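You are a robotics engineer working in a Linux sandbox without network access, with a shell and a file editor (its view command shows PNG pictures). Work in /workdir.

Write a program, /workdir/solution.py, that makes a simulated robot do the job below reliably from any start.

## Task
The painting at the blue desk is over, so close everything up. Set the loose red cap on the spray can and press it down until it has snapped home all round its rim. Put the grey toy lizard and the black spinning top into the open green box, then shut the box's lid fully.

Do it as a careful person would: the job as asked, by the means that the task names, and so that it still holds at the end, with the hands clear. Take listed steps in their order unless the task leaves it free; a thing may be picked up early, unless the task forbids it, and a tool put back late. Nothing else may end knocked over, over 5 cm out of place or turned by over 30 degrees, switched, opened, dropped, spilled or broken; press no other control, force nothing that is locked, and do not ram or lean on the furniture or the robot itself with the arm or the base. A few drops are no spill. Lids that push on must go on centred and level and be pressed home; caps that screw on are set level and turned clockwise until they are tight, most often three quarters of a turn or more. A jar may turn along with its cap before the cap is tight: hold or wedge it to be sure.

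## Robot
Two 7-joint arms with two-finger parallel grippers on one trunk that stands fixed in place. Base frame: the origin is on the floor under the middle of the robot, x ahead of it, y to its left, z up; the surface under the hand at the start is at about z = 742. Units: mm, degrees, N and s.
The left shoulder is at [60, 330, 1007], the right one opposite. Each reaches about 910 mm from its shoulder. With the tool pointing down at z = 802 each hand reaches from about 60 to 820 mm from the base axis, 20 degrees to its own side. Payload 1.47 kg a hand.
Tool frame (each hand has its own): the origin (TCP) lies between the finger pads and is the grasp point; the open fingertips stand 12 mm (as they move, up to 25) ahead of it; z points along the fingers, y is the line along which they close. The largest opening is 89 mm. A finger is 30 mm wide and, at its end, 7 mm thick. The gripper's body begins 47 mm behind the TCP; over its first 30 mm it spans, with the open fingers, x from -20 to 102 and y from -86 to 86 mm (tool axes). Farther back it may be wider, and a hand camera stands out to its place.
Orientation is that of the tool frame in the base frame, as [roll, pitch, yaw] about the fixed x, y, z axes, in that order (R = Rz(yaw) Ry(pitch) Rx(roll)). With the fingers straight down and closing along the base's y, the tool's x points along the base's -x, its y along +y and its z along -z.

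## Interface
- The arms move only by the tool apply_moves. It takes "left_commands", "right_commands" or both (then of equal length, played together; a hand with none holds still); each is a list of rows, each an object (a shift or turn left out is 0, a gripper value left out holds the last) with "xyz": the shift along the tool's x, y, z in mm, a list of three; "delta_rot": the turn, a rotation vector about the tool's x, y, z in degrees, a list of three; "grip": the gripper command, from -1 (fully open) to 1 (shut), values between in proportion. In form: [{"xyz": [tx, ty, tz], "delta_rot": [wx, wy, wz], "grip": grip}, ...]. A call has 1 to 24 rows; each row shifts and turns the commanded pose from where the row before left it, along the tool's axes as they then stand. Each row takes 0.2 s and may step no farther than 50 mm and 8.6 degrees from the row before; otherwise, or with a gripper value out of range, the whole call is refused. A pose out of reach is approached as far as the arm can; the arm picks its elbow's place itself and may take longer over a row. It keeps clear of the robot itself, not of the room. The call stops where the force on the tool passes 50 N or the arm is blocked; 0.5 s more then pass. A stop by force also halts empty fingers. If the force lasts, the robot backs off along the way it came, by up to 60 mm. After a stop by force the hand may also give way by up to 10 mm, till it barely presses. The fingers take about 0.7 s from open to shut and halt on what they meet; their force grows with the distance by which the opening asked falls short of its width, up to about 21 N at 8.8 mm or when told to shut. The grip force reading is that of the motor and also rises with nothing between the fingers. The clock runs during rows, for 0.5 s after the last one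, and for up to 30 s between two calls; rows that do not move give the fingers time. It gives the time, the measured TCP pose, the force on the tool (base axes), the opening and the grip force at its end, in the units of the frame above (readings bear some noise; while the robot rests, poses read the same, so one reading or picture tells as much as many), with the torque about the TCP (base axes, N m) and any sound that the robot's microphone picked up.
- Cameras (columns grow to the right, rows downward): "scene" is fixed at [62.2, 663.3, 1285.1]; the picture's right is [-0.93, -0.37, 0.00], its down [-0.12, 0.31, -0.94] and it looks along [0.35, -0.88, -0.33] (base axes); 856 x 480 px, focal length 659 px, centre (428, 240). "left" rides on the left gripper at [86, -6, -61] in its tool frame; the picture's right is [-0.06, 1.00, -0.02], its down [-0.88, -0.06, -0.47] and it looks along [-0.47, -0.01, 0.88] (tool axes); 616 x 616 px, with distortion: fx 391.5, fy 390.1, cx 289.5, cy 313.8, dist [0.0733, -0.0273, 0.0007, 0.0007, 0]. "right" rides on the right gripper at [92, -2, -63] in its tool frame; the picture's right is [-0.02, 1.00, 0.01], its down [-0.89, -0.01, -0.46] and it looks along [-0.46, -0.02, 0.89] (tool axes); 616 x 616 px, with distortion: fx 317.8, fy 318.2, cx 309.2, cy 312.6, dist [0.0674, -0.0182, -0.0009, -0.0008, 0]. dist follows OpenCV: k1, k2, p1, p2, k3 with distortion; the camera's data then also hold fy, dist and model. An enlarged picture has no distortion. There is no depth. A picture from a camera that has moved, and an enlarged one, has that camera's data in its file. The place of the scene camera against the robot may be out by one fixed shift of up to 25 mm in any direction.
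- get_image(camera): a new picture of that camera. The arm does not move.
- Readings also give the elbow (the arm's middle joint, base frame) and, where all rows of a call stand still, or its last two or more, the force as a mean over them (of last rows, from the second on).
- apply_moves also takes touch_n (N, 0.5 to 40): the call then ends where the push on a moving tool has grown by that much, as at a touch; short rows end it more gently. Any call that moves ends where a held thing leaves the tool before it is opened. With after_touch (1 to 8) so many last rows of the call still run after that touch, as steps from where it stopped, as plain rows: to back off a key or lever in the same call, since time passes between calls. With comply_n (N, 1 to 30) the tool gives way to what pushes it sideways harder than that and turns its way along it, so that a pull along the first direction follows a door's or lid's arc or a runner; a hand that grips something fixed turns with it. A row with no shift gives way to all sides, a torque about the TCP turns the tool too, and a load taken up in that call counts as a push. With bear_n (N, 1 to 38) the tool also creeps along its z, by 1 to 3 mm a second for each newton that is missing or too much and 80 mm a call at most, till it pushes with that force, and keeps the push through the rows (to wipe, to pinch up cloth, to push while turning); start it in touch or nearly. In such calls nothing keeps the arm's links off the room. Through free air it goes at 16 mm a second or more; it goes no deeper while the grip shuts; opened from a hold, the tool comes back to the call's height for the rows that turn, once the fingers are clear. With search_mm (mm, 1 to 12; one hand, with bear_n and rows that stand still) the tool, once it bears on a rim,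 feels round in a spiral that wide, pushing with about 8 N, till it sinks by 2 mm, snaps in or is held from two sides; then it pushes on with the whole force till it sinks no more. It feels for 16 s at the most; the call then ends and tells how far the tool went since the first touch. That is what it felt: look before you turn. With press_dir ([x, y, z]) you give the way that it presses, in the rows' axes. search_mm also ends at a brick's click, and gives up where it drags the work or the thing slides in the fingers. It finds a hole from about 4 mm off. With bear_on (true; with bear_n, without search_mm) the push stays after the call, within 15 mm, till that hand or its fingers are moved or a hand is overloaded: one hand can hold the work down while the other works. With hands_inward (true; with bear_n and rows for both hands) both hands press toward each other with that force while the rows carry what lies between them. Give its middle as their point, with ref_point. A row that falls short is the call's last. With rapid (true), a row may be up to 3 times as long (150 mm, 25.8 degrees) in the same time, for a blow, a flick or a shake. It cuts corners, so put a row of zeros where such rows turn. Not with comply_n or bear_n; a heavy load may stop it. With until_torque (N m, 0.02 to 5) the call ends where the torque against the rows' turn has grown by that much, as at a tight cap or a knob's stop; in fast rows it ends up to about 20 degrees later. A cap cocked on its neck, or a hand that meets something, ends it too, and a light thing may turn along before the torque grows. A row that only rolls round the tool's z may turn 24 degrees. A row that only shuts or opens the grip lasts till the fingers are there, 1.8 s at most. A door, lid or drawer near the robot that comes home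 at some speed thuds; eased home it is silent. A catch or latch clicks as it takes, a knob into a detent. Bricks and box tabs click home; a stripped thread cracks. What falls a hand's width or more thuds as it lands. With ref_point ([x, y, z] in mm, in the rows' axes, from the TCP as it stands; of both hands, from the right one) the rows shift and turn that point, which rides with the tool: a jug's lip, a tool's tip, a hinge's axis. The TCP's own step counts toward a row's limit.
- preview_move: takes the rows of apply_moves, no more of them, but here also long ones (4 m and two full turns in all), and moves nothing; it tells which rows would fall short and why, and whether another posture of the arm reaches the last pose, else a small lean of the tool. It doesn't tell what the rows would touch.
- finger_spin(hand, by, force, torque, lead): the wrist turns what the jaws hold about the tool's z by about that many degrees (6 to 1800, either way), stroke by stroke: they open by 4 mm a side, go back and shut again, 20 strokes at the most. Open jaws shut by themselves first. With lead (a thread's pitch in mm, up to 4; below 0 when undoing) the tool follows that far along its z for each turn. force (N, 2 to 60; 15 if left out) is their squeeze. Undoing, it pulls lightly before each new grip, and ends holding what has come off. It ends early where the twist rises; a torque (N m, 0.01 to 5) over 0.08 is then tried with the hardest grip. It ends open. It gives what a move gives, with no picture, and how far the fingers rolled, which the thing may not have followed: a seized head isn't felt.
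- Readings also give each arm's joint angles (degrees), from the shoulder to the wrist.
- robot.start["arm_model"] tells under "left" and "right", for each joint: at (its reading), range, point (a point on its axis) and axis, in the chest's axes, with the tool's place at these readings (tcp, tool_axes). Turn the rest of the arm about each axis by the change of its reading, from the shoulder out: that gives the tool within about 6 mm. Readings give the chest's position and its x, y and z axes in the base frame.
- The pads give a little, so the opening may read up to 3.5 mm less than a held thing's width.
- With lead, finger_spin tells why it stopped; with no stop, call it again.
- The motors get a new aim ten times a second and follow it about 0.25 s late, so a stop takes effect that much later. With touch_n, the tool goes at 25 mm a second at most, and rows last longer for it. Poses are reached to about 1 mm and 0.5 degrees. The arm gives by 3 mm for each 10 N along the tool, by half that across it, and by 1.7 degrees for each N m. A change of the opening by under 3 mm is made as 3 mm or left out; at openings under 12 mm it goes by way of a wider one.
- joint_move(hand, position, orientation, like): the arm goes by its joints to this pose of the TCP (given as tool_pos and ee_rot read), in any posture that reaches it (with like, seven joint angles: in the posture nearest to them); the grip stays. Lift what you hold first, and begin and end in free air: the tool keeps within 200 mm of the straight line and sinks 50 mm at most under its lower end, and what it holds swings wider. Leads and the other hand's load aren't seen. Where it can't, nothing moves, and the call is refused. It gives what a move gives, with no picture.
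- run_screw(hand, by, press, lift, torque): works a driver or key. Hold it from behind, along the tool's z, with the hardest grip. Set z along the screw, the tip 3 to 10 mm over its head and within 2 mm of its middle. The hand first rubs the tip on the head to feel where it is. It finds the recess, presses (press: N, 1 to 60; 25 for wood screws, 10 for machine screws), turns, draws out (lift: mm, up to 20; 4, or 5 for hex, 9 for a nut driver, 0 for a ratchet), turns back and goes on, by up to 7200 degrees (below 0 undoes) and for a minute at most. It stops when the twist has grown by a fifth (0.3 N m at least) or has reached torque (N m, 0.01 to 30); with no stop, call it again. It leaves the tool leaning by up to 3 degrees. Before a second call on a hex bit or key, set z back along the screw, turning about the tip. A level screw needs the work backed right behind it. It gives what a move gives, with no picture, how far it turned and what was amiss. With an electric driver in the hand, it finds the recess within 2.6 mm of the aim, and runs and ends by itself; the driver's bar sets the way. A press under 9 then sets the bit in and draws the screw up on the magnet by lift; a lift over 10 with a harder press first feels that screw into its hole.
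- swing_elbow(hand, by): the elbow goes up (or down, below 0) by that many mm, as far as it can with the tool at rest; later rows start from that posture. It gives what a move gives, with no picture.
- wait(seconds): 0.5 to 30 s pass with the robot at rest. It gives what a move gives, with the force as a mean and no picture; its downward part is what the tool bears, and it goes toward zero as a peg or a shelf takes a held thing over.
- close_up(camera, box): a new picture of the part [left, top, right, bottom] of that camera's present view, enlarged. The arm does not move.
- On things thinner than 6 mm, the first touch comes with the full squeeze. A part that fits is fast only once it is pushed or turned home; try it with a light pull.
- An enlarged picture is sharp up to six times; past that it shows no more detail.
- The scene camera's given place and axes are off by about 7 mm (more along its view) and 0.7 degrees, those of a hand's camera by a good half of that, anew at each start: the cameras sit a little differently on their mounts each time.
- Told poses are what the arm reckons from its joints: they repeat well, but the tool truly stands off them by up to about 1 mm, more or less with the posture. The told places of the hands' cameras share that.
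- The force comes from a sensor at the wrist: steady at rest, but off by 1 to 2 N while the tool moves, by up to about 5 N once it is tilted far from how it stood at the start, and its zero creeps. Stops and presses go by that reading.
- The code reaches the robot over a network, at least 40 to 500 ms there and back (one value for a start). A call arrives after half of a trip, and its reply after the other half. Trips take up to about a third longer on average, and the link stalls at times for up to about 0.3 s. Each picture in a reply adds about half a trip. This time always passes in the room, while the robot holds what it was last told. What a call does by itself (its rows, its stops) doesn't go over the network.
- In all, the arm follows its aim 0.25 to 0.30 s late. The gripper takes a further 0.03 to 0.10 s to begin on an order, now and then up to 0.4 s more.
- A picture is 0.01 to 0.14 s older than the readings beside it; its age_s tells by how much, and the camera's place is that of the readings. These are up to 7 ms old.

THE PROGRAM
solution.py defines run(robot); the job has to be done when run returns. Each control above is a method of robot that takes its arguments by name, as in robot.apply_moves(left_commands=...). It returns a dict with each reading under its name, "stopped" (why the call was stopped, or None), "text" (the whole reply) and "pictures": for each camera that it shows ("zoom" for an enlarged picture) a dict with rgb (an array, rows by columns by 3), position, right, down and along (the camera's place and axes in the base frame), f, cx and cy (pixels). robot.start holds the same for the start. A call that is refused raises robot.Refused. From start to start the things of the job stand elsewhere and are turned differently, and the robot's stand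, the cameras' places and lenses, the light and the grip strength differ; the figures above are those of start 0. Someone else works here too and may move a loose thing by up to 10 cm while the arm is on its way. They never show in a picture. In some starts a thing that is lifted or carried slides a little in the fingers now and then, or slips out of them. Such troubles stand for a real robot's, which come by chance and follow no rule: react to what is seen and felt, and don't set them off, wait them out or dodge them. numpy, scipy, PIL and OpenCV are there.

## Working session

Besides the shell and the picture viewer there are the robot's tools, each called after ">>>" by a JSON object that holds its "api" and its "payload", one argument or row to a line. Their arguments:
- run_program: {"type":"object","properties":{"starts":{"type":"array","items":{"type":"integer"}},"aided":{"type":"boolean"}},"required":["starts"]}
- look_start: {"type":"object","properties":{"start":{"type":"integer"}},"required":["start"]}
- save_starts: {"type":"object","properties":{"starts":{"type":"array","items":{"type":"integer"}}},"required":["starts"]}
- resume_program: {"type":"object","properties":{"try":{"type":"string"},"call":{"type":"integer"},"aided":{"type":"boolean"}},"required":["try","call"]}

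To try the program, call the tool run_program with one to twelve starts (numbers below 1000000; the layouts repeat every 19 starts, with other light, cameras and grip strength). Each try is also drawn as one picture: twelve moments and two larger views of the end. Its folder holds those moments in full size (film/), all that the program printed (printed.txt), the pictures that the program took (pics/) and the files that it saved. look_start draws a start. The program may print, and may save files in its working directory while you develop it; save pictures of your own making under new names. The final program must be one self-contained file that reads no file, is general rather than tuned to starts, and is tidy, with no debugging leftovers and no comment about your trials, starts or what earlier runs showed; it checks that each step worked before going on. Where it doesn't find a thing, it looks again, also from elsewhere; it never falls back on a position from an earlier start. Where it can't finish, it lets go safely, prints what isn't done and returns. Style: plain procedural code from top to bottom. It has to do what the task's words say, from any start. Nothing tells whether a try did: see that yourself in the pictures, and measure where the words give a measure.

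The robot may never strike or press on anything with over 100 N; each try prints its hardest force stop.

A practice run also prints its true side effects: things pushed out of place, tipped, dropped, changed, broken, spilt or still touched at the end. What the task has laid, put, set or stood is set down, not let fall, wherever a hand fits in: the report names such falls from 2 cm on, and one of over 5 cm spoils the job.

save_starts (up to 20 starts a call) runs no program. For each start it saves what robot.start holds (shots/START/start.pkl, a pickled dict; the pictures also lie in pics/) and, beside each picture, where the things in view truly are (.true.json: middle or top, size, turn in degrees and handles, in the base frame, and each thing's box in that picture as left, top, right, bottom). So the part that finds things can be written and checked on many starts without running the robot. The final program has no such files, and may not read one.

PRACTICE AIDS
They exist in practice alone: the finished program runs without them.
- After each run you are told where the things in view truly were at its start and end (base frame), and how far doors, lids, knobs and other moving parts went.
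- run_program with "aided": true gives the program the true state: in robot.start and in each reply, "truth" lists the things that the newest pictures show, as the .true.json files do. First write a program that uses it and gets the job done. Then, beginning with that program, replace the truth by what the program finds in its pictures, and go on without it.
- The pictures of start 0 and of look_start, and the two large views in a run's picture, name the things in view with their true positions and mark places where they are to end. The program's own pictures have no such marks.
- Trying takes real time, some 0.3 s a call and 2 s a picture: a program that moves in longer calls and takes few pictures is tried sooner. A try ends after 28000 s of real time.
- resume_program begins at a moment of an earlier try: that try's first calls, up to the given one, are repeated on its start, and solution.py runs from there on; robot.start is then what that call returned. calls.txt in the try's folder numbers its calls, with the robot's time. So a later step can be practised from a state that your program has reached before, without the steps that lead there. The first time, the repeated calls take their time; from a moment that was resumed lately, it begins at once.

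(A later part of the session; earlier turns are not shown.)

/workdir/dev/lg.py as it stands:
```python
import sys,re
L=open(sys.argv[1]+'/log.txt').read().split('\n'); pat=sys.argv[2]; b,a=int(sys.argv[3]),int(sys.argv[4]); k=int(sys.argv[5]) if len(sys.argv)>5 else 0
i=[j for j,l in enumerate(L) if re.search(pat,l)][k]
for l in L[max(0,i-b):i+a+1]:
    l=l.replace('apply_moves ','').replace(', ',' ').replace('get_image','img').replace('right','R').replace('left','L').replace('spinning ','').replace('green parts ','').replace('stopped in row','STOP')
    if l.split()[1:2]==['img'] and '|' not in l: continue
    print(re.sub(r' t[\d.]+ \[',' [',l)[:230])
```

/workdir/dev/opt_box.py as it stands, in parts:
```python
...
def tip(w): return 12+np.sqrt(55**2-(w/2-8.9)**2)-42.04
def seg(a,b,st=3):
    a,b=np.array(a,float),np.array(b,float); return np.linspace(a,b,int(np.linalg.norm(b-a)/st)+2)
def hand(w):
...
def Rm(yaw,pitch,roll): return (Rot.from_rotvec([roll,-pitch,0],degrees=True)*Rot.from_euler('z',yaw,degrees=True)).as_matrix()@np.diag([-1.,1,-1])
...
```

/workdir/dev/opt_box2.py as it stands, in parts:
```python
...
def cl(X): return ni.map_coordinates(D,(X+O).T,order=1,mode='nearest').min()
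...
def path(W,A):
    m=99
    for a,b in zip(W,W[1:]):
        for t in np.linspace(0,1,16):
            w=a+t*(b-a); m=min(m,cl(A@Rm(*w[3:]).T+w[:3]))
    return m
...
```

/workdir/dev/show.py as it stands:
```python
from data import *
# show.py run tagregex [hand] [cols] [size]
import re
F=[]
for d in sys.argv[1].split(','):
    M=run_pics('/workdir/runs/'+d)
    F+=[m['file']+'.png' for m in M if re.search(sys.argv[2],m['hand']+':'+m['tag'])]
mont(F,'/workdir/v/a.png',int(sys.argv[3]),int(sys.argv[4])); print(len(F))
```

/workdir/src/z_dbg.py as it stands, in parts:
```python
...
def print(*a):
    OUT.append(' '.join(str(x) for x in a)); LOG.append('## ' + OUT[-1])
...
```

View /workdir/v/a.png

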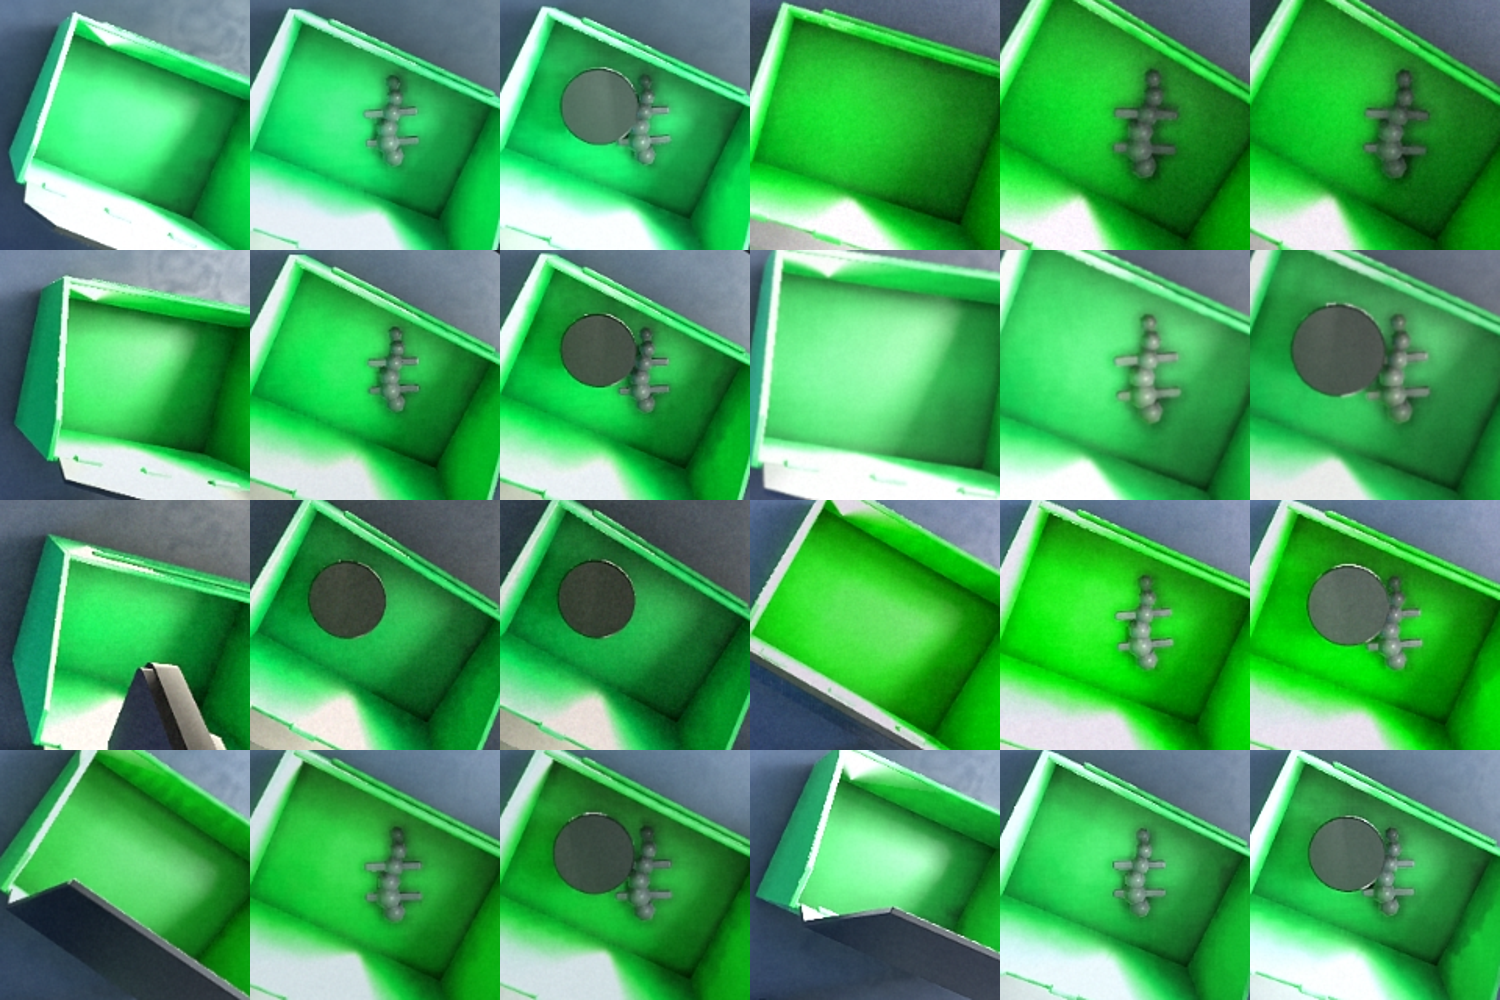

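```bash
cd /workdir/dev; export OMP_NUM_THREADS=1; cat ../runs/015_start14/out.txt; python lg.py ../runs/015_start14 'MOVED' 4 10 | cut -c1-200; grep -h "grey:" ../runs/01[345]_*/log.txt | grep -v "w4[0-9]\.\|w39\.\|w38\." | sed 's/F\[.*e\[[^]]*\]//' | cut -c1-200 | head -40; python show.py 015_start14,015_start1 'right:(toys|lost)' 7 230
```

```text
plan 30 20
cap width 60.7 61.0
off [ 0.6 -0.2  0. ] touch over seat 2.1 375 218 910 t0 y-66
snap True -3.0 376 217 907 t0 y-65 375 217 830 t0 y-69
again -0.8 False -0.9 374 218 907 t0 y-65 374 218 830 t0 y-69
desk touch 3.7
grey width 28.1
desk touch 3.6
grey width 28.1
desk touch 4.1
grey width 27.7
desk touch 4.3
grey width 28.4
spinning top width 49.5
in box, left 5.6 461 -83 775 t10 y-81
spinning top 463 -86 773 t0 y-78 box 467 -55 806 t0 y-78
lid True k 0.992 119.5 114.9 470 -54 850 n-0 468 -55 806 t0 y-78
2 apply_moves right t4.2 [329.8, -400.1, 954.3] [180.0, -0.1, -139.8] w88.7    | grey: 676 -421 747 t0 y-72 | black: 602 -396 747 t0 y-32 | black tray: 580 -519 767 t0 y-92
48 get_image right  | grey: 327 -131 892 t18 y-154
125 apply_moves left t199.6 [350.0, -126.5, 858.0] [-179.8, 0.0, 177.0] w0.0    | grey: 386 -120 751 t0 y-156 | green parts box lid: 395 -129 848 n2.4
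133 apply_moves left t210.5 [349.8, -126.5, 853.4] [-179.9, -0.1, 177.0] w0.0    | grey: 387 -119 751 t0 y-156 | green parts box: 394 -129 801 t0 y-93 | green parts box lid: 397 -129 846 n-0
2 apply_moves right t4.8 [329.1, -399.7, 954.6] [179.8, -0.1, -140.2] w88.7    | grey: 711 -522 748 t0 y-86 | black: 634 -497 748 t0 y-33 | nozzle tray: 707 -405 756 t0 y-90 | black tray: 608 -619 767
48 get_image right  | grey: 367 -216 895 t17 y-144
84 apply_moves right t157.7 [418.6, -219.9, 801.9] [-171.9, 8.6, -159.1] w57.4    | grey: 422 -192 751 t0 y-145 | spinning top: 419 -224 768 t0 y84
2 apply_moves right t4.4 [330.8, -399.6, 955.0] [179.8, 0.0, -140.1] w88.8    | grey: 790 -313 752 t0 y-64 | black: 711 -309 752 t0 y-24 | black tray: 667 -428 773 t0 y-109
5 apply_moves right t14.6 [331.1, -400.2, 954.7] [180.0, -0.1, -139.9] w88.8    | grey: 730 -378 758 t0 y-83 | black: 653 -365 758 t0 y-27 | black tray: 641 -490 778 t0 y-87
98 apply_moves right t175.2 [728.1, -362.5, 777.5] [-180.0, 0.0, -83.1] w27.9    | grey: 726 -407 758 t0 y-90
1 swing_elbow right t1.3 [476.1, -242.1, 1114.3] [-180.0, -0.1, -179.9] w88.7    | lid: 375 170 777 t0 y-59 | spray can: 298 222 839 t0 y134 | grey: 653 -417 757 t0 y-87 | black: 570 -396 757 t0 y-32 
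91 get_image right  | grey: 282 -335 889 t10 y-147
93 get_image right  | grey: 304 -120 904 t15 y-160
1 apply_moves right t2.9 [330.5, -400.0, 955.0] [179.9, 0.0, -140.1] w88.9    | lid: 416 156 766 t0 y-49 | spray can: 386 51 828 t0 y-16 | grey: 690 -372 746 t0 y-81 | black: 609 -352 746 t0 y-27 | sp
91 get_image right  | grey: 690 -371 860 t0 y-81
92 apply_moves right t136.0 [317.4, -316.7, 898.1] [-173.2, 8.0, -143.3] w29.3  stopped in row 15 (right hand): the held thud | grey: 192 -294 722 t105 y-129
93 wait right t139.7 [317.4, -316.7, 898.1] [-173.3, 7.9, -143.3] w29.3   thud | grey: 429 -313 1 t0 y-32
2 apply_moves right t4.2 [329.8, -400.1, 954.3] [180.0, -0.1, -139.8] w88.7    | grey: 676 -421 747 t0 y-72 | black: 602 -396 747 t0 y-32 | black tray: 580 -519 767 t0 y-92
170 apply_moves right t251.0 [357.3, -126.3, 860.5] [-179.9, 0.2, -155.9] w0.0    | grey: 388 -120 751 t0 y-156 | green parts box lid: 396 -130 848 n2.2
2 apply_moves right t4.6 [329.3, -400.0, 954.8] [179.9, -0.1, -139.8] w88.7    | grey: 711 -522 748 t0 y-86 | black: 634 -497 748 t0 y-33 | nozzle tray: 707 -405 756 t0 y-90 | black tray: 608 -619 767
2 apply_moves right t4.4 [330.1, -400.3, 955.2] [-179.9, 0.0, -139.9] w88.8    | grey: 669 -357 756 t0 y-76 | black: 593 -346 756 t0 y-26 | black tray: 583 -471 775 t0 y-86
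102 get_image right  | grey: 669 -357 831 t0 y-76
105 get_image right  | grey: 359 -255 885 t21 y-142
107 get_image right  | grey: 330 -90 887 t21 y-143
163 apply_moves right t248.6 [323.5, -95.0, 875.4] [-179.9, -0.3, -143.1] w0.0  stopped in row 14 (right hand): the forc  | grey: 353 -80 760 t0 y-142 | green parts box lid: 364 -88 862 n2.5
1 apply_moves right t2.8 [329.5, -399.3, 955.0] [-180.0, 0.1, -139.9] w88.8    | lid: 446 84 766 t0 y-145 | spray can: 466 -6 825 t0 y-98 | grey: 635 -457 748 t0 y-85 | black: 553 -445 748 t0 y-36 | s
168 apply_moves right t223.8 [327.9, -146.1, 867.4] [179.7, -0.3, -143.9] w0.0  stopped in row 14 (right hand): the forc  | grey: 358 -132 752 t0 y-144 | green parts box lid: 367 -140 854 n2.4
2 apply_moves right t4.4 [330.8, -399.6, 955.0] [179.8, 0.0, -140.1] w88.8    | grey: 790 -313 752 t0 y-64 | black: 711 -309 752 t0 y-24 | black tray: 667 -428 773 t0 y-109
106 apply_moves right t147.6 [784.4, -299.5, 778.3] [-175.2, -2.7, -64.0] w28.1    | grey: 793 -313 752 t0 y-63
107 apply_moves right t149.9 [783.7, -299.9, 893.8] [-175.2, -2.7, -64.0] w28.1    | grey: 791 -313 752 t0 y-63
126 apply_moves right t181.0 [784.7, -300.7, 779.0] [-174.6, -3.0, -63.0] w28.1    | grey: 794 -311 752 t0 y-62
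127 apply_moves right t182.5 [785.0, -301.2, 894.0] [-174.7, -2.9, -63.0] w28.1    | grey: 793 -312 752 t0 y-62
146 apply_moves right t214.9 [786.8, -299.4, 778.5] [-174.2, -3.3, -62.0] w27.7    | grey: 796 -310 752 t0 y-60
147 apply_moves right t217.2 [787.5, -298.3, 894.8] [-174.1, -3.3, -62.0] w27.7    | grey: 794 -311 752 t0 y-60
168 apply_moves right t250.5 [787.9, -298.9, 780.9] [-173.7, -3.3, -60.0] w28.4    | grey: 798 -309 753 t0 y-60
169 apply_moves right t252.7 [787.4, -299.1, 781.3] [-173.7, -3.2, -60.0] w88.4    | grey: 800 -308 752 t0 y-60
1 apply_moves right t2.7 [329.0, -400.5, 954.5] [179.9, -0.1, -140.2] w88.7    | lid: 391 81 775 t0 y-124 | spray can: 438 -42 834 t0 y-89 | grey: 633 -499 756 t0 y-94 | black: 559 -466 756 t0 y-36 | 
140 get_image right  | grey: 640 -470 831 t0 y-94
144 get_image right  | grey: 315 -323 887 t21 y-165
203 apply_moves right t277.7 [338.9, -160.0, 871.6] [180.0, -0.1, -165.0] w0.0  stopped in row 14 (right hand): the forc  | grey: 375 -158 760 t0 y-165 | spinning top: 361 -191 777 t0 y103 | green par
28Traceback (most recent call last):
  File "/workdir/dev/lg.py", line 3, in <module>
    i=[j for j,l in enumerate(L) if re.search(pat,l)][k]
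      ~~~~~~~~~~~~~~~~~~~~~~~~~~~~~~~~~~~~~~~~~~~~~~~^^^
IndexError: list index out of range
```

View /workdir/v/a.png

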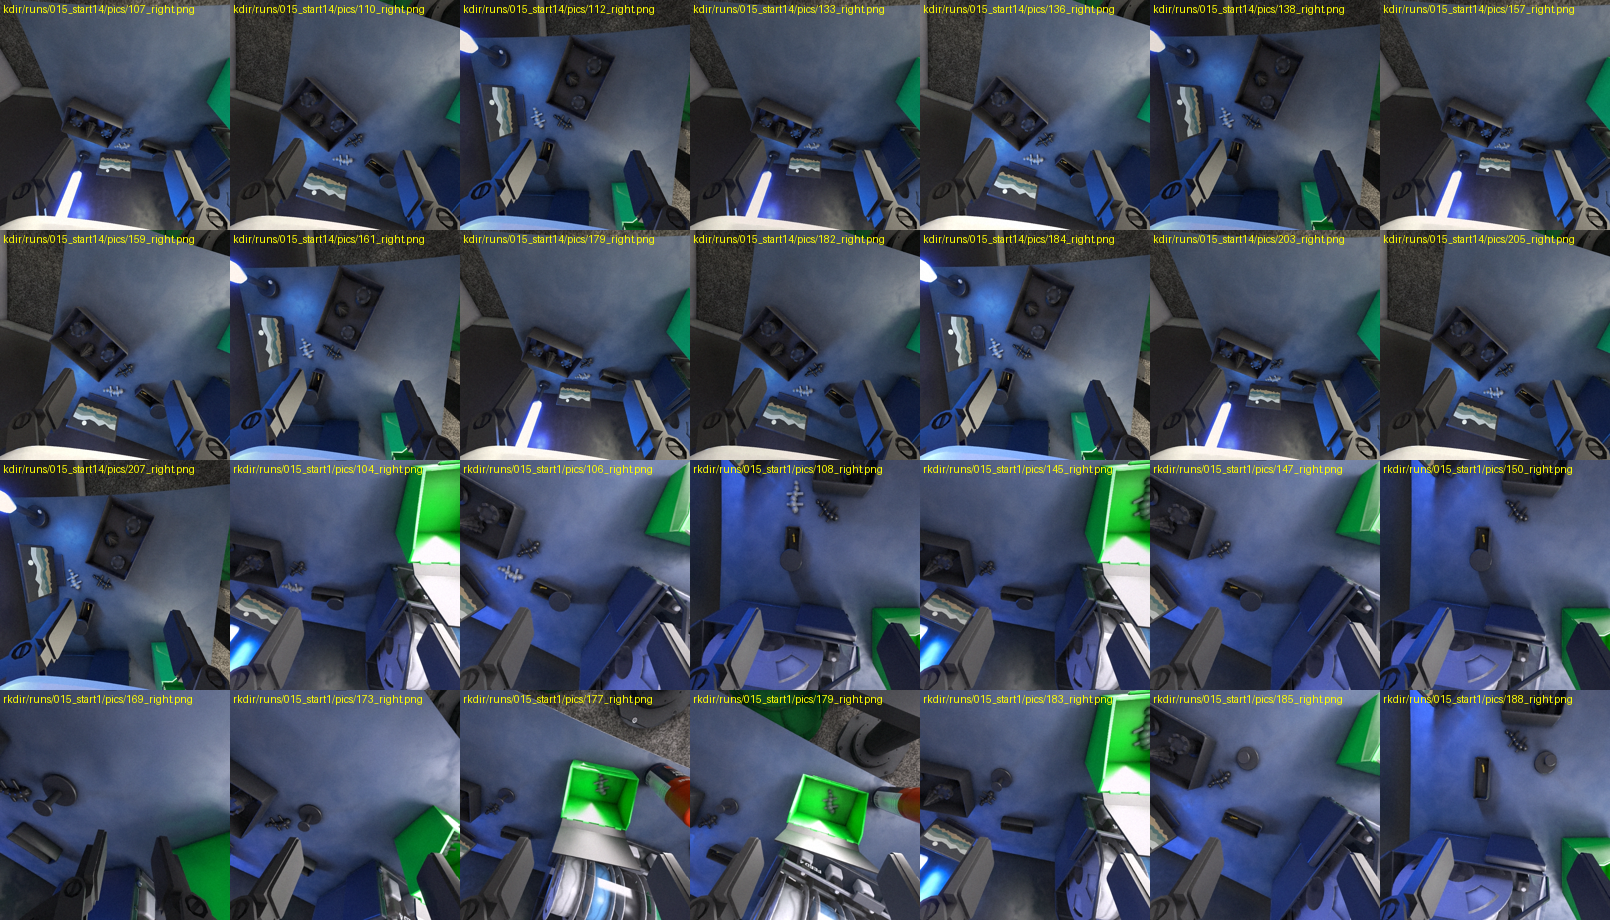

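```bash
cd /workdir/dev; cat opt_box2.py; cat ../tab.py | head -30; sed -n 1,30p ../runs/015_start0/log.txt | cut -c1-190
```

```text
from opt_box import *
from scipy import ndimage as ni
occ=np.ones((330,260,330),bool); O=np.array([200,130,0])
for k in(.97,1.05):
    a,b=50.5*k,75*k
    P=[B[k>1].data[B[k>1].data[:,2]<=119*k]]
    for v in np.arange(-b,b,1.):
        P+= [seg((a-5,v,120*k),(a+1,v,146*k),1),seg((a+1,v,146*k),(a-27,v,235*k),1)]
    P=np.round(np.vstack(P)+O).astype(int); occ[tuple(P.T)]=False
D=ni.distance_transform_edt(occ).astype(np.float32)
def cl(X): return ni.map_coordinates(D,(X+O).T,order=1,mode='nearest').min()
def place(x,Ob):
    R=Rm(*x[2:5]); o=Ob@R.T; return np.array([x[0],x[1],3.5-o[:,2].min()]),R
def final(x,H,Ob):
    p,R=place(x,Ob); X=H@R.T+p
    return min(cl(np.vstack([X-R[:,2]*d for d in (0,3,6,9,12,16,20,24,29,35,42,50,65,80,120)])),cl(Ob@R.T+p))
def path(W,A):
    m=99
    for a,b in zip(W,W[1:]):
        for t in np.linspace(0,1,16):
            w=a+t*(b-a); m=min(m,cl(A@Rm(*w[3:]).T+w[:3]))
    return m
np.set_printoptions(precision=1,suppress=True)
if __name__=='__main__':
  for s in (4,14):
    t=tip(40); liz=np.vstack([seg((s-34,0,t+1),(s+34,0,t+1)),seg((s-14,-20,t+1),(s-14,20,t+1)),seg((s+7,-20,t+1),(s+7,20,t+1))]); H=hand(46)
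    for pm,rm in((10,0),(10,8),(14,8)):
        r=differential_evolution(lambda x:-final(x,H,liz)-.02*x[1],[(-15,25),(-5,28),(0,45),(4,pm),(-.01,rm)],seed=1,maxiter=25,popsize=10,polish=False)
        p,R=place(r.x,liz); w0=np.r_[p,r.x[2:]]; A=np.vstack([hand(40),liz])
        def ways(y):
            w1=np.r_[y[0],y[1],120,w0[3],y[2],w0[5]]; w2=w1+[-20,0,40,0,0,0]; return [w0,w1,w2]
        q=differential_evolution(lambda y:-path(ways(y),A)+.02*y[2],[(-25,25),(-15,20),(5,35)],seed=1,maxiter=10,popsize=8,polish=False)
        print('s',s,'final',w0,round(final(r.x,H,liz),1),'entry',q.x,round(path(ways(q.x),A),1))
  t=tip(50)-11; an=np.linspace(0,6.28,30); top=np.vstack([np.c_[25*np.cos(an),25*np.sin(an),t+7+0*an],np.c_[11*np.cos(an),11*np.sin(an),t+45+0*an]]); H=hand(57)
  for v in(-15,-20,-25,-30,25,30):
    r=differential_evolution(lambda x:-final(x,H,top),[(-25,20),(v-.1,v),(0,60),(0,10),(-9,9)],seed=1,maxiter=25,popsize=10,polish=False)
    print('top',r.x,place(r.x,top)[0][2].round(),round(-r.fun,1))
import json,glob,pickle,sys
import numpy as np
def truth(s):
    T={}
    for c in ['scene','right','left']:
        for t in json.load(open(f'shots/{s}/pics/000_{c}.true.json'))['things']:
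            T.setdefault(t['name'],t); T[t['name']].setdefault('cams',[]).append(c[0])
    return T
if __name__=='__main__':
  names=set()
  for n in ['spray can','lid','toy lizard','spinning top','green parts box','green parts box lid']:
    print(n)
    for s in range(20):
        T=truth(s); names|=set(T)
        t=T.get(n)
        if t: print(s,{k:v for k,v in t.items() if k not in('name','box','moves')})
        else: print(s,None)
  print(names)
  for s in range(20):
    d=pickle.load(open(f'shots/{s}/start.pkl','rb'))
    print(s,d['left_tool_pos'],d['left_ee_rot'],d['right_tool_pos'],d['right_ee_rot'],d['chest position'],d['right_joint angles'],d['pictures']['left']['f'],d['pictures']['right']['f'])
1 swing_elbow right t1.3 [276.4, -161.4, 1173.9] [180.0, -0.1, 180.0] w88.7 F[0.2, -0.2, -0.1] q[-44, -56, 34, 109, 31, 117, 172] e[-76, -155, 1206]   | lid: 453 137 766 t0 y-96 | spray can:
2 apply_moves right t4.2 [329.8, -400.1, 954.3] [180.0, -0.1, -139.8] w88.7 F[0.0, 0.3, 0.1] q[-47, -44, 28, 151, 20, 70, 105] e[-35, -187, 1250]   | grey: 676 -421 747 t0 y-72 | black: 602 
3 swing_elbow right t5.5 [330.6, -399.2, 955.2] [-179.9, -0.1, -139.8] w88.7 F[0.2, -0.1, -0.4] q[-71, -57, 45, 149, 37, 80, 89] e[24, -101, 1195]  
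4 apply_moves left t6.4 [383.2, 80.4, 1100.6] [180.0, 0.0, -179.9] w88.7 F[0.0, 0.0, 0.0] q[40, -13, -2, 108, 0, 84, -141] e[49, 341, 1303]  
5 apply_moves left t7.3 [383.2, 80.4, 1100.6] [180.0, 0.0, -179.9] w88.7 F[-0.1, 0.0, 0.0] q[40, -13, -2, 108, 0, 84, -141] e[49, 341, 1303]  
6 apply_moves left t8.7 [384.7, 160.1, 1075.2] [-179.9, 0.0, -180.0] w88.7 F[-0.1, 0.1, 0.0] q[37, -22, -7, 120, -2, 81, -149] e[14, 373, 1298]  
7 get_image left 
8 apply_moves left t10.4 [455.2, 139.1, 1064.9] [179.9, -22.0, -170.1] w88.7 F[-0.1, -0.6, 0.6] q[33, 8, -15, 89, 12, 101, -151] e[147, 289, 1289]  
9 get_image left 
10 apply_moves left t11.9 [385.7, 90.2, 1074.6] [179.9, -0.1, -169.8] w88.7 F[-0.1, 0.1, -0.2] q[41, -14, -4, 114, -1, 80, -132] e[46, 348, 1304]  
11 get_image left 
12 apply_moves left t14.1 [384.2, 89.7, 1075.5] [180.0, -0.1, -123.1] w88.7 F[-0.1, 0.1, 0.0] q[36, -14, 0, 114, 0, 80, -86] e[41, 343, 1304]  
13 get_image left 
14 apply_moves left t16.2 [385.0, 90.1, 1074.4] [-179.8, 0.0, -76.0] w88.7 F[0.0, 0.0, -0.1] q[30, -14, 5, 114, 1, 80, -40] e[36, 338, 1303]  
15 get_image left 
16 apply_moves left t18.4 [385.7, 90.3, 1075.5] [179.9, 0.3, -28.8] w88.7 F[-0.1, 0.1, 0.1] q[24, -14, 9, 113, 2, 80, 5] e[35, 332, 1303]  
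17 get_image left 
## plan -15 20
18 apply_moves left t23.5 [453.0, 137.0, 1026.2] [179.8, 20.3, 164.7] w88.7 F[-0.2, 0.2, 0.0] q[46, -23, -16, 135, -15, 48, -156] e[23, 389, 1296]  
19 get_image left 
20 apply_moves left t24.9 [453.0, 136.9, 1026.1] [179.9, 20.3, 164.9] w76.2 F[-0.2, 0.0, 0.0] q[46, -23, -16, 135, -15, 48, -156] e[23, 389, 1296]  
21 apply_moves left t26.9 [452.3, 136.3, 825.8] [-179.8, 19.9, 165.0] w76.2 F[-0.4, -0.1, 0.0] q[43, 0, -18, 151, -18, 9, -152] e[110, 305, 1299]  
22 apply_moves left t27.8 [453.4, 137.3, 825.7] [-179.8, 19.9, 165.0] w76.2 F[-0.2, 0.0, -0.2] q[43, 0, -18, 151, -18, 9, -152] e[110, 305, 1299]  
23 get_image left 
24 apply_moves left t31.1 [453.2, 137.3, 781.7] [179.9, 20.3, 164.9] w76.2 F[-0.1, 0.2, 0.1] q[43, 10, -20, 151, -24, 0, -146] e[144, 275, 1286]  
25 get_image left 
26 apply_moves left t33.7 [453.0, 137.2, 781.8] [179.9, 20.3, 164.9] w62.9 F[-0.3, 0.2, 0.2] q[43, 9, -20, 151, -24, 0, -146] e[144, 275, 1286]  
## cap width 62.9 64.0
27 apply_moves left t36.5 [453.6, 136.3, 973.8] [179.8, 19.7, 164.9] w62.9 F[-0.2, 0.1, -0.1] q[46, -19, -18, 141, -16, 39, -155] e[37, 378, 1299]   | lid: 453 136 959 t1 y-96
28 get_image left  | lid: 453 137 959 t1 y-96
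```

```bash
cd /workdir/dev; export OMP_NUM_THREADS=1; sed -n 1,40p opt_box.py; cat > opt_box3.py <<'E'
from opt_box2 import *
def row(u,v,z,p,r): return np.array([u,v,z,27,p,r],float)
L=[row(0,13,41,14,8),row(-9,11,120,20,8),row(-26,9,160,20,8)]; Tp=[row(-15,-19,55,10,-6),row(-14,-13,125,13,-6),row(-25,-10,180,16,-3)]
def liz(s,w): t=tip(w)-3; return np.vstack([seg((s-34,0,t+1),(s+34,0,t+1)),seg((s-14,-20,t+1),(s-14,20,t+1)),seg((s+14,-20,t+1),(s+14,20,t+1))])
for s,w in((14,40),(-14,40),(28.5,12),(-28.5,12)):
    for d in(-14,-7,0,7,14):
        W=[x+[d*.89,d*.45,0,0,0,0] for x in L]; print('liz',s,w,d,round(path(W,hand(w+6)),1),round(path(W,liz(s,w)),1),end=' | ')
    print()
an=np.linspace(0,6.28,30)
for sgn in(1,-1):
    t=tip(50)-8; ax=np.array([sgn*.945,0,.326]); e1=np.array([0,1,0]); e2=np.cross(ax,e1); c=np.cos(an)[:,None]*e1+np.sin(an)[:,None]*e2
    top=np.vstack([25*c,11*c+41*ax])+[0,0,t]
    for z in(55,48,42):
      for d in(-7,0,7,14):
        W=[x+[d*.89,d*.45,0,0,0,0] for x in Tp]; W[0][2]=z; print('top',sgn,z,d,round(path(W,hand(57)),1),round(path(W,top),1),end=' | ')
      print()
E
python opt_box3.py
```

```text
import numpy as np
from scipy.spatial.transform import Rotation as Rot
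from scipy.spatial import cKDTree
from scipy.optimize import differential_evolution
def tip(w): return 12+np.sqrt(55**2-(w/2-8.9)**2)-42.04
def seg(a,b,st=3):
    a,b=np.array(a,float),np.array(b,float); return np.linspace(a,b,int(np.linalg.norm(b-a)/st)+2)
def hand(w):
    t=tip(w); h=w/2; P=[]
    for sx in(-1,1):
      for sy in(-1,1):
        m=np.array([sx,sy,1])
        for a,b in [((16,h+8,t),(16,h+8,t-42)),((9,h+15,t-9),(9,h+15,t-42)),((14,h+18.5,t-47),(9,h+18.5,t-47)),((9,h+18,t-46),(7,58.5+.325*w,t-78)),((7,58.5+.325*w,t-78),(7,52,-88)),
                    ((20,0,-49),(20,44,-49)),((20,44,-49),(21,52,-60)),((21,52,-60),(32,48,-150)),((0,52,-60),(21,52,-60)),((21,0,-60),(40,0,-160)),((45,0,-170),(50,0,-250)),((32,32,-170),(36,36,-250))]:
            P.append(seg(a,b)*m)
    for sy in(-1,1):
        P+= [seg((-56,18*sy,-90),(-56,18*sy,-135)),seg((72,20*sy,-68),(105,20*sy,-58)),seg((28,10*sy,-120),(80,10*sy,-88))]
    return np.vstack(P)
def box(k=.97):
    a,b=50.5*k,75*k; P=[]   # inner faces, origin inner centre on the desk
    for g in (0,4):
      for u in np.arange(-a-g,a+g+.1,1):
        H=min(119*k,70*k+(u+a+4)*np.tan(np.radians(32)))
        for s in(-1,1): P.append(seg((u,s*(b+g),0),(u,s*(b+g),H),1.5))
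      for v in np.arange(-b,b,1.5):
        P.append(seg((-a-g,v,0),(-a-g,v,72*k),1.5)); P.append(seg((a+g,v,0),(a+g,v,119*k),1.5))
    for v in np.arange(-b,b,1.5): P.append(seg((a-5,v,120*k),(a-5-22,v,235*k),1.5))
    return cKDTree(np.vstack(P))
B=[box(.97),box(1.05)]
def Rm(yaw,pitch,roll): return (Rot.from_rotvec([roll,-pitch,0],degrees=True)*Rot.from_euler('z',yaw,degrees=True)).as_matrix()@np.diag([-1.,1,-1])
def clear(x,H,O,drop):
    R=Rm(*x[2:]); o=O@R.T; p=np.array([x[0],x[1],3.5+drop-o[:,2].min()])
    X=np.vstack([H@R.T,o])+p
    X=np.vstack([X-R[:,2]*d for d in (0,5,10,16,24,35,50,80,120)])
    return min(b.query(X,distance_upper_bound=25)[0].min() for b in B),p[2]
if __name__=='__main__':
    t=tip(40); s=12
    liz=np.vstack([seg((s-34,0,t+1),(s+34,0,t+1)),seg((s-14,-20,t+1),(s-14,20,t+1)),seg((s+7,-20,t+1),(s+7,20,t+1))])
    H=hand(46)
    for pitch in (6,10,14):
liz 14 40 -14 0.5 0.1 | liz 14 40 -7 4.3 2.7 | liz 14 40 0 7.7 8.8 | liz 14 40 7 2.0 14.9 | liz 14 40 14 0.0 14.2 | 
liz -14 40 -14 0.5 15.1 | liz -14 40 -7 4.3 8.9 | liz -14 40 0 7.7 2.6 | liz -14 40 7 2.0 0.3 | liz -14 40 14 0.0 0.0 | 
liz 28.5 12 -14 2.7 0.0 | liz 28.5 12 -7 7.1 0.2 | liz 28.5 12 0 7.7 0.2 | liz 28.5 12 7 2.0 3.0 | liz 28.5 12 14 0.0 9.0 | 
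liz -28.5 12 -14 2.7 2.4 | liz -28.5 12 -7 7.1 0.2 | liz -28.5 12 0 7.7 0.1 | liz -28.5 12 7 2.0 0.1 | liz -28.5 12 14 0.0 0.0 | 
top 1 55 -7 0.1 0.1 | top 1 55 0 0.2 0.0 | top 1 55 7 0.0 4.1 | top 1 55 14 0.0 10.3 | 
top 1 48 -7 0.1 0.0 | top 1 48 0 0.2 0.2 | top 1 48 7 0.1 4.1 | top 1 48 14 0.0 10.3 | 
top 1 42 -7 0.1 0.0 | top 1 42 0 0.1 0.2 | top 1 42 7 0.0 4.1 | top 1 42 14 0.0 10.3 | 
top -1 55 -7 0.1 18.9 | top -1 55 0 0.2 14.1 | top -1 55 7 0.0 7.9 | top -1 55 14 0.0 1.9 | 
top -1 48 -7 0.1 18.9 | top -1 48 0 0.2 14.1 | top -1 48 7 0.1 7.9 | top -1 48 14 0.0 1.9 | 
top -1 42 -7 0.1 18.9 | top -1 42 0 0.1 14.1 | top -1 42 7 0.0 7.9 | top -1 42 14 0.0 1.9 | 
```

```bash
cd /workdir/dev; export OMP_NUM_THREADS=1; cat > opt_box3.py <<'E'
from opt_box2 import *
def row(u,v,z,p,r): return np.array([u,v,z,27,p,r],float)
L=[row(0,13,41,14,8),row(-9,11,120,20,8),row(-26,9,160,20,8)]; Tp=[row(-15,-19,59,10,-6),row(-14,-13,125,13,-6),row(-25,-10,180,16,-3)]
def worst(W,A):
    out=[]
    for a,b in zip(W,W[1:]):
        for t in np.linspace(0,1,5):
            w=a+t*(b-a); X=A@Rm(*w[3:]).T+w[:3]; c=ni.map_coordinates(D,(X+O).T,order=1,mode='nearest'); out.append((w[2],c.min(),*A[c.argmin()],*X[c.argmin()]))
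    print(np.array(out))
worst(Tp,hand(50)); worst(Tp[:2],hand(57))
an=np.linspace(0,6.28,30); C=np.c_[np.cos(an),np.sin(an),0*an]
def liz(s,w): t=tip(w)-3; return np.vstack([seg((s-34,0,t+1),(s+34,0,t+1)),seg((s-14,-20,t+1),(s-14,20,t+1)),seg((s+14,-20,t+1),(s+14,20,t+1))])
def opt(name,w,Ob,z):
    H=hand(w+7); A=np.vstack([hand(w),Ob])
    def ways(x): return [row(x[0],x[1],z,x[2],x[3]),row(x[4],x[5],120,x[6],x[3]),row(x[4]-17,x[5],170,x[6],x[3])]
    def f(x):
        W=ways(x); return -min(path(W,A),cl(H@Rm(*W[0][3:]).T+W[0][:3]))
    r=differential_evolution(f,[(-25,20),(-25,25),(0,20),(-9,9),(-30,20),(-25,25),(5,30)],seed=1,maxiter=25,popsize=8,polish=False); print(name,r.x,round(-r.fun,1),flush=True)
opt('top',50,np.vstack([25*C+[0,0,18],11*C+[0,0,56]]),59)
opt('upside',22,np.vstack([11*C+[0,0,15],25*C+[0,0,58]]),63)
for s in(28.5,-28.5): opt('tail %g'%s,12,liz(s,12),43)
for sgn in(1,-1):
    t=tip(50)-8; ax=np.array([sgn*.945,0,.326]); e1=np.array([0,1,0]); e2=np.cross(ax,e1); c=np.cos(an)[:,None]*e1+np.sin(an)[:,None]*e2
    opt('side %d'%sgn,50,np.vstack([25*c,11*c+41*ax])+[0,0,t],54)
E
python opt_box3.py
```

```text
[[  59.     2.2   16.    33.   -19.4  -47.     4.8   70.7]
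 [  75.5    5.3   16.    33.    -2.6  -43.8    4.5   70.3]
 [  92.     4.8  -56.   -18.  -126.6   17.3    7.1  225.9]
 [ 108.5    2.7  -56.   -18.  -109.7   19.4    6.9  226.4]
 [ 125.     0.2  -56.   -18.   -92.8   21.9    6.6  227. ]
 [ 125.     0.2  -56.   -18.   -92.8   21.9    6.6  227. ]
 [ 138.8    9.1  -56.   -18.   -95.6   17.1    6.4  244.2]
 [ 152.5   13.2  -56.   -18.   -90.    14.3    5.4  253.2]
 [ 166.2   20.5  -20.4  -47.2  -53.4    1.6  -39.7  230.2]
 [ 180.    25.7  -14.   -43.5  -24.4   -1.   -40.9  214. ]]
[[  59.     1.1   16.    36.5  -17.9  -48.2    7.7   68.5]
 [  75.5    3.6   16.    36.5   -3.9  -45.5    7.7   70.9]
 [  92.     4.8  -56.   -18.  -126.6   17.3    7.1  225.9]
 [ 108.5    2.7  -56.   -18.  -109.7   19.4    6.9  226.4]
 [ 125.     0.2  -56.   -18.   -92.8   21.9    6.6  227. ]]
top [ 2.1 -4.1 17.4 -6.  -9.9 10.  22.1] 11.5
upside [ -5.7  23.6  16.    8.3 -23.8  22.3  18.5] 14.4
tail 28.5 [ 7.7  9.2 17.5  7.3  0.5 -1.9 27.8] 11.0
tail -28.5 [-15.1  13.6   5.7   5.1 -27.2  23.6  16.6] 6.6
side 1 [ -0.4  16.   15.2   8.  -14.8  13.3  28.4] 9.6
side -1 [ -4.   16.4  12.9   7.9 -14.    1.5  21.2] 8.4
```

```bash
cd /workdir/dev; export OMP_NUM_THREADS=1; cat > opt_box4.py <<'E'
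from opt_box2 import *
def row(u,v,z,p,r): return np.array([u,v,z,27,p,r],float)
an=np.linspace(0,6.28,30); C=np.c_[np.cos(an),np.sin(an),0*an]
def liz(s,w): t=tip(w)-3; return np.vstack([seg((s-34,0,t+1),(s+34,0,t+1)),seg((s-14,-20,t+1),(s-14,20,t+1)),seg((s+14,-20,t+1),(s+14,20,t+1))])
def side(sgn):
    t=tip(50)-8; ax=np.array([sgn*.945,0,.326]); e1=np.array([0,1,0]); e2=np.cross(ax,e1); c=np.cos(an)[:,None]*e1+np.sin(an)[:,None]*e2
    return np.vstack([25*c,11*c+41*ax])+[0,0,t]
def ev(x,cases):
    out=[]
    for w,Ob,z,b in cases:
        W=[row(u+.4*b,v,zz,p+.2*b,x[3]) for u,v,zz,p in((x[0],x[1],z,x[2]),(x[4],x[5],120,x[6]),(x[4]-17,x[5],170,x[6]))]
        out.append(min(path(W,np.vstack([HH[w],Ob])),cl(HH[w+7]@Rm(*W[0][3:]).T+W[0][:3])))
    return np.array(out)
HH={w:hand(w) for w in(12,19,22,29,40,47,50,57)}
LZ=[(40,liz(b,40),41,b) for b in(14,-14)]+[(12,liz(b,12),41,b) for b in(28.5,-28.5)]
TP=[(50,np.vstack([25*C+[0,0,18],11*C+[0,0,56]]),59,0),(22,np.vstack([11*C+[0,0,15],25*C+[0,0,58]]),63,0),(50,side(1),54,12),(50,side(-1),54,-12)]
r=differential_evolution(lambda x:-(ev(x,LZ)+[0,0,3,3]).min(),[(-8,4),(13,20),(8,16),(5,9),(-25,0),(0,20),(14,26)],seed=1,maxiter=15,popsize=6,polish=False); print(r.x,ev(r.x,LZ))
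r=differential_evolution(lambda x:-(ev(x,TP)+[0,1,3,3]).min(),[(-12,4),(-20,-15),(10,15),(-9,-4),(-28,0),(-20,5),(14,26)],seed=1,maxiter=15,popsize=6,polish=False); print(r.x,ev(r.x,TP))
E
python opt_box4.py
```

```text
[ -0.9  13.6  12.1   8.8 -12.1   1.3  25.2] [7.3 6.9 6.4 3.8]
[ -0.6 -15.1  14.9  -8.9 -10.  -11.7  19.9] [8.3 7.3 5.2 5.5]
```

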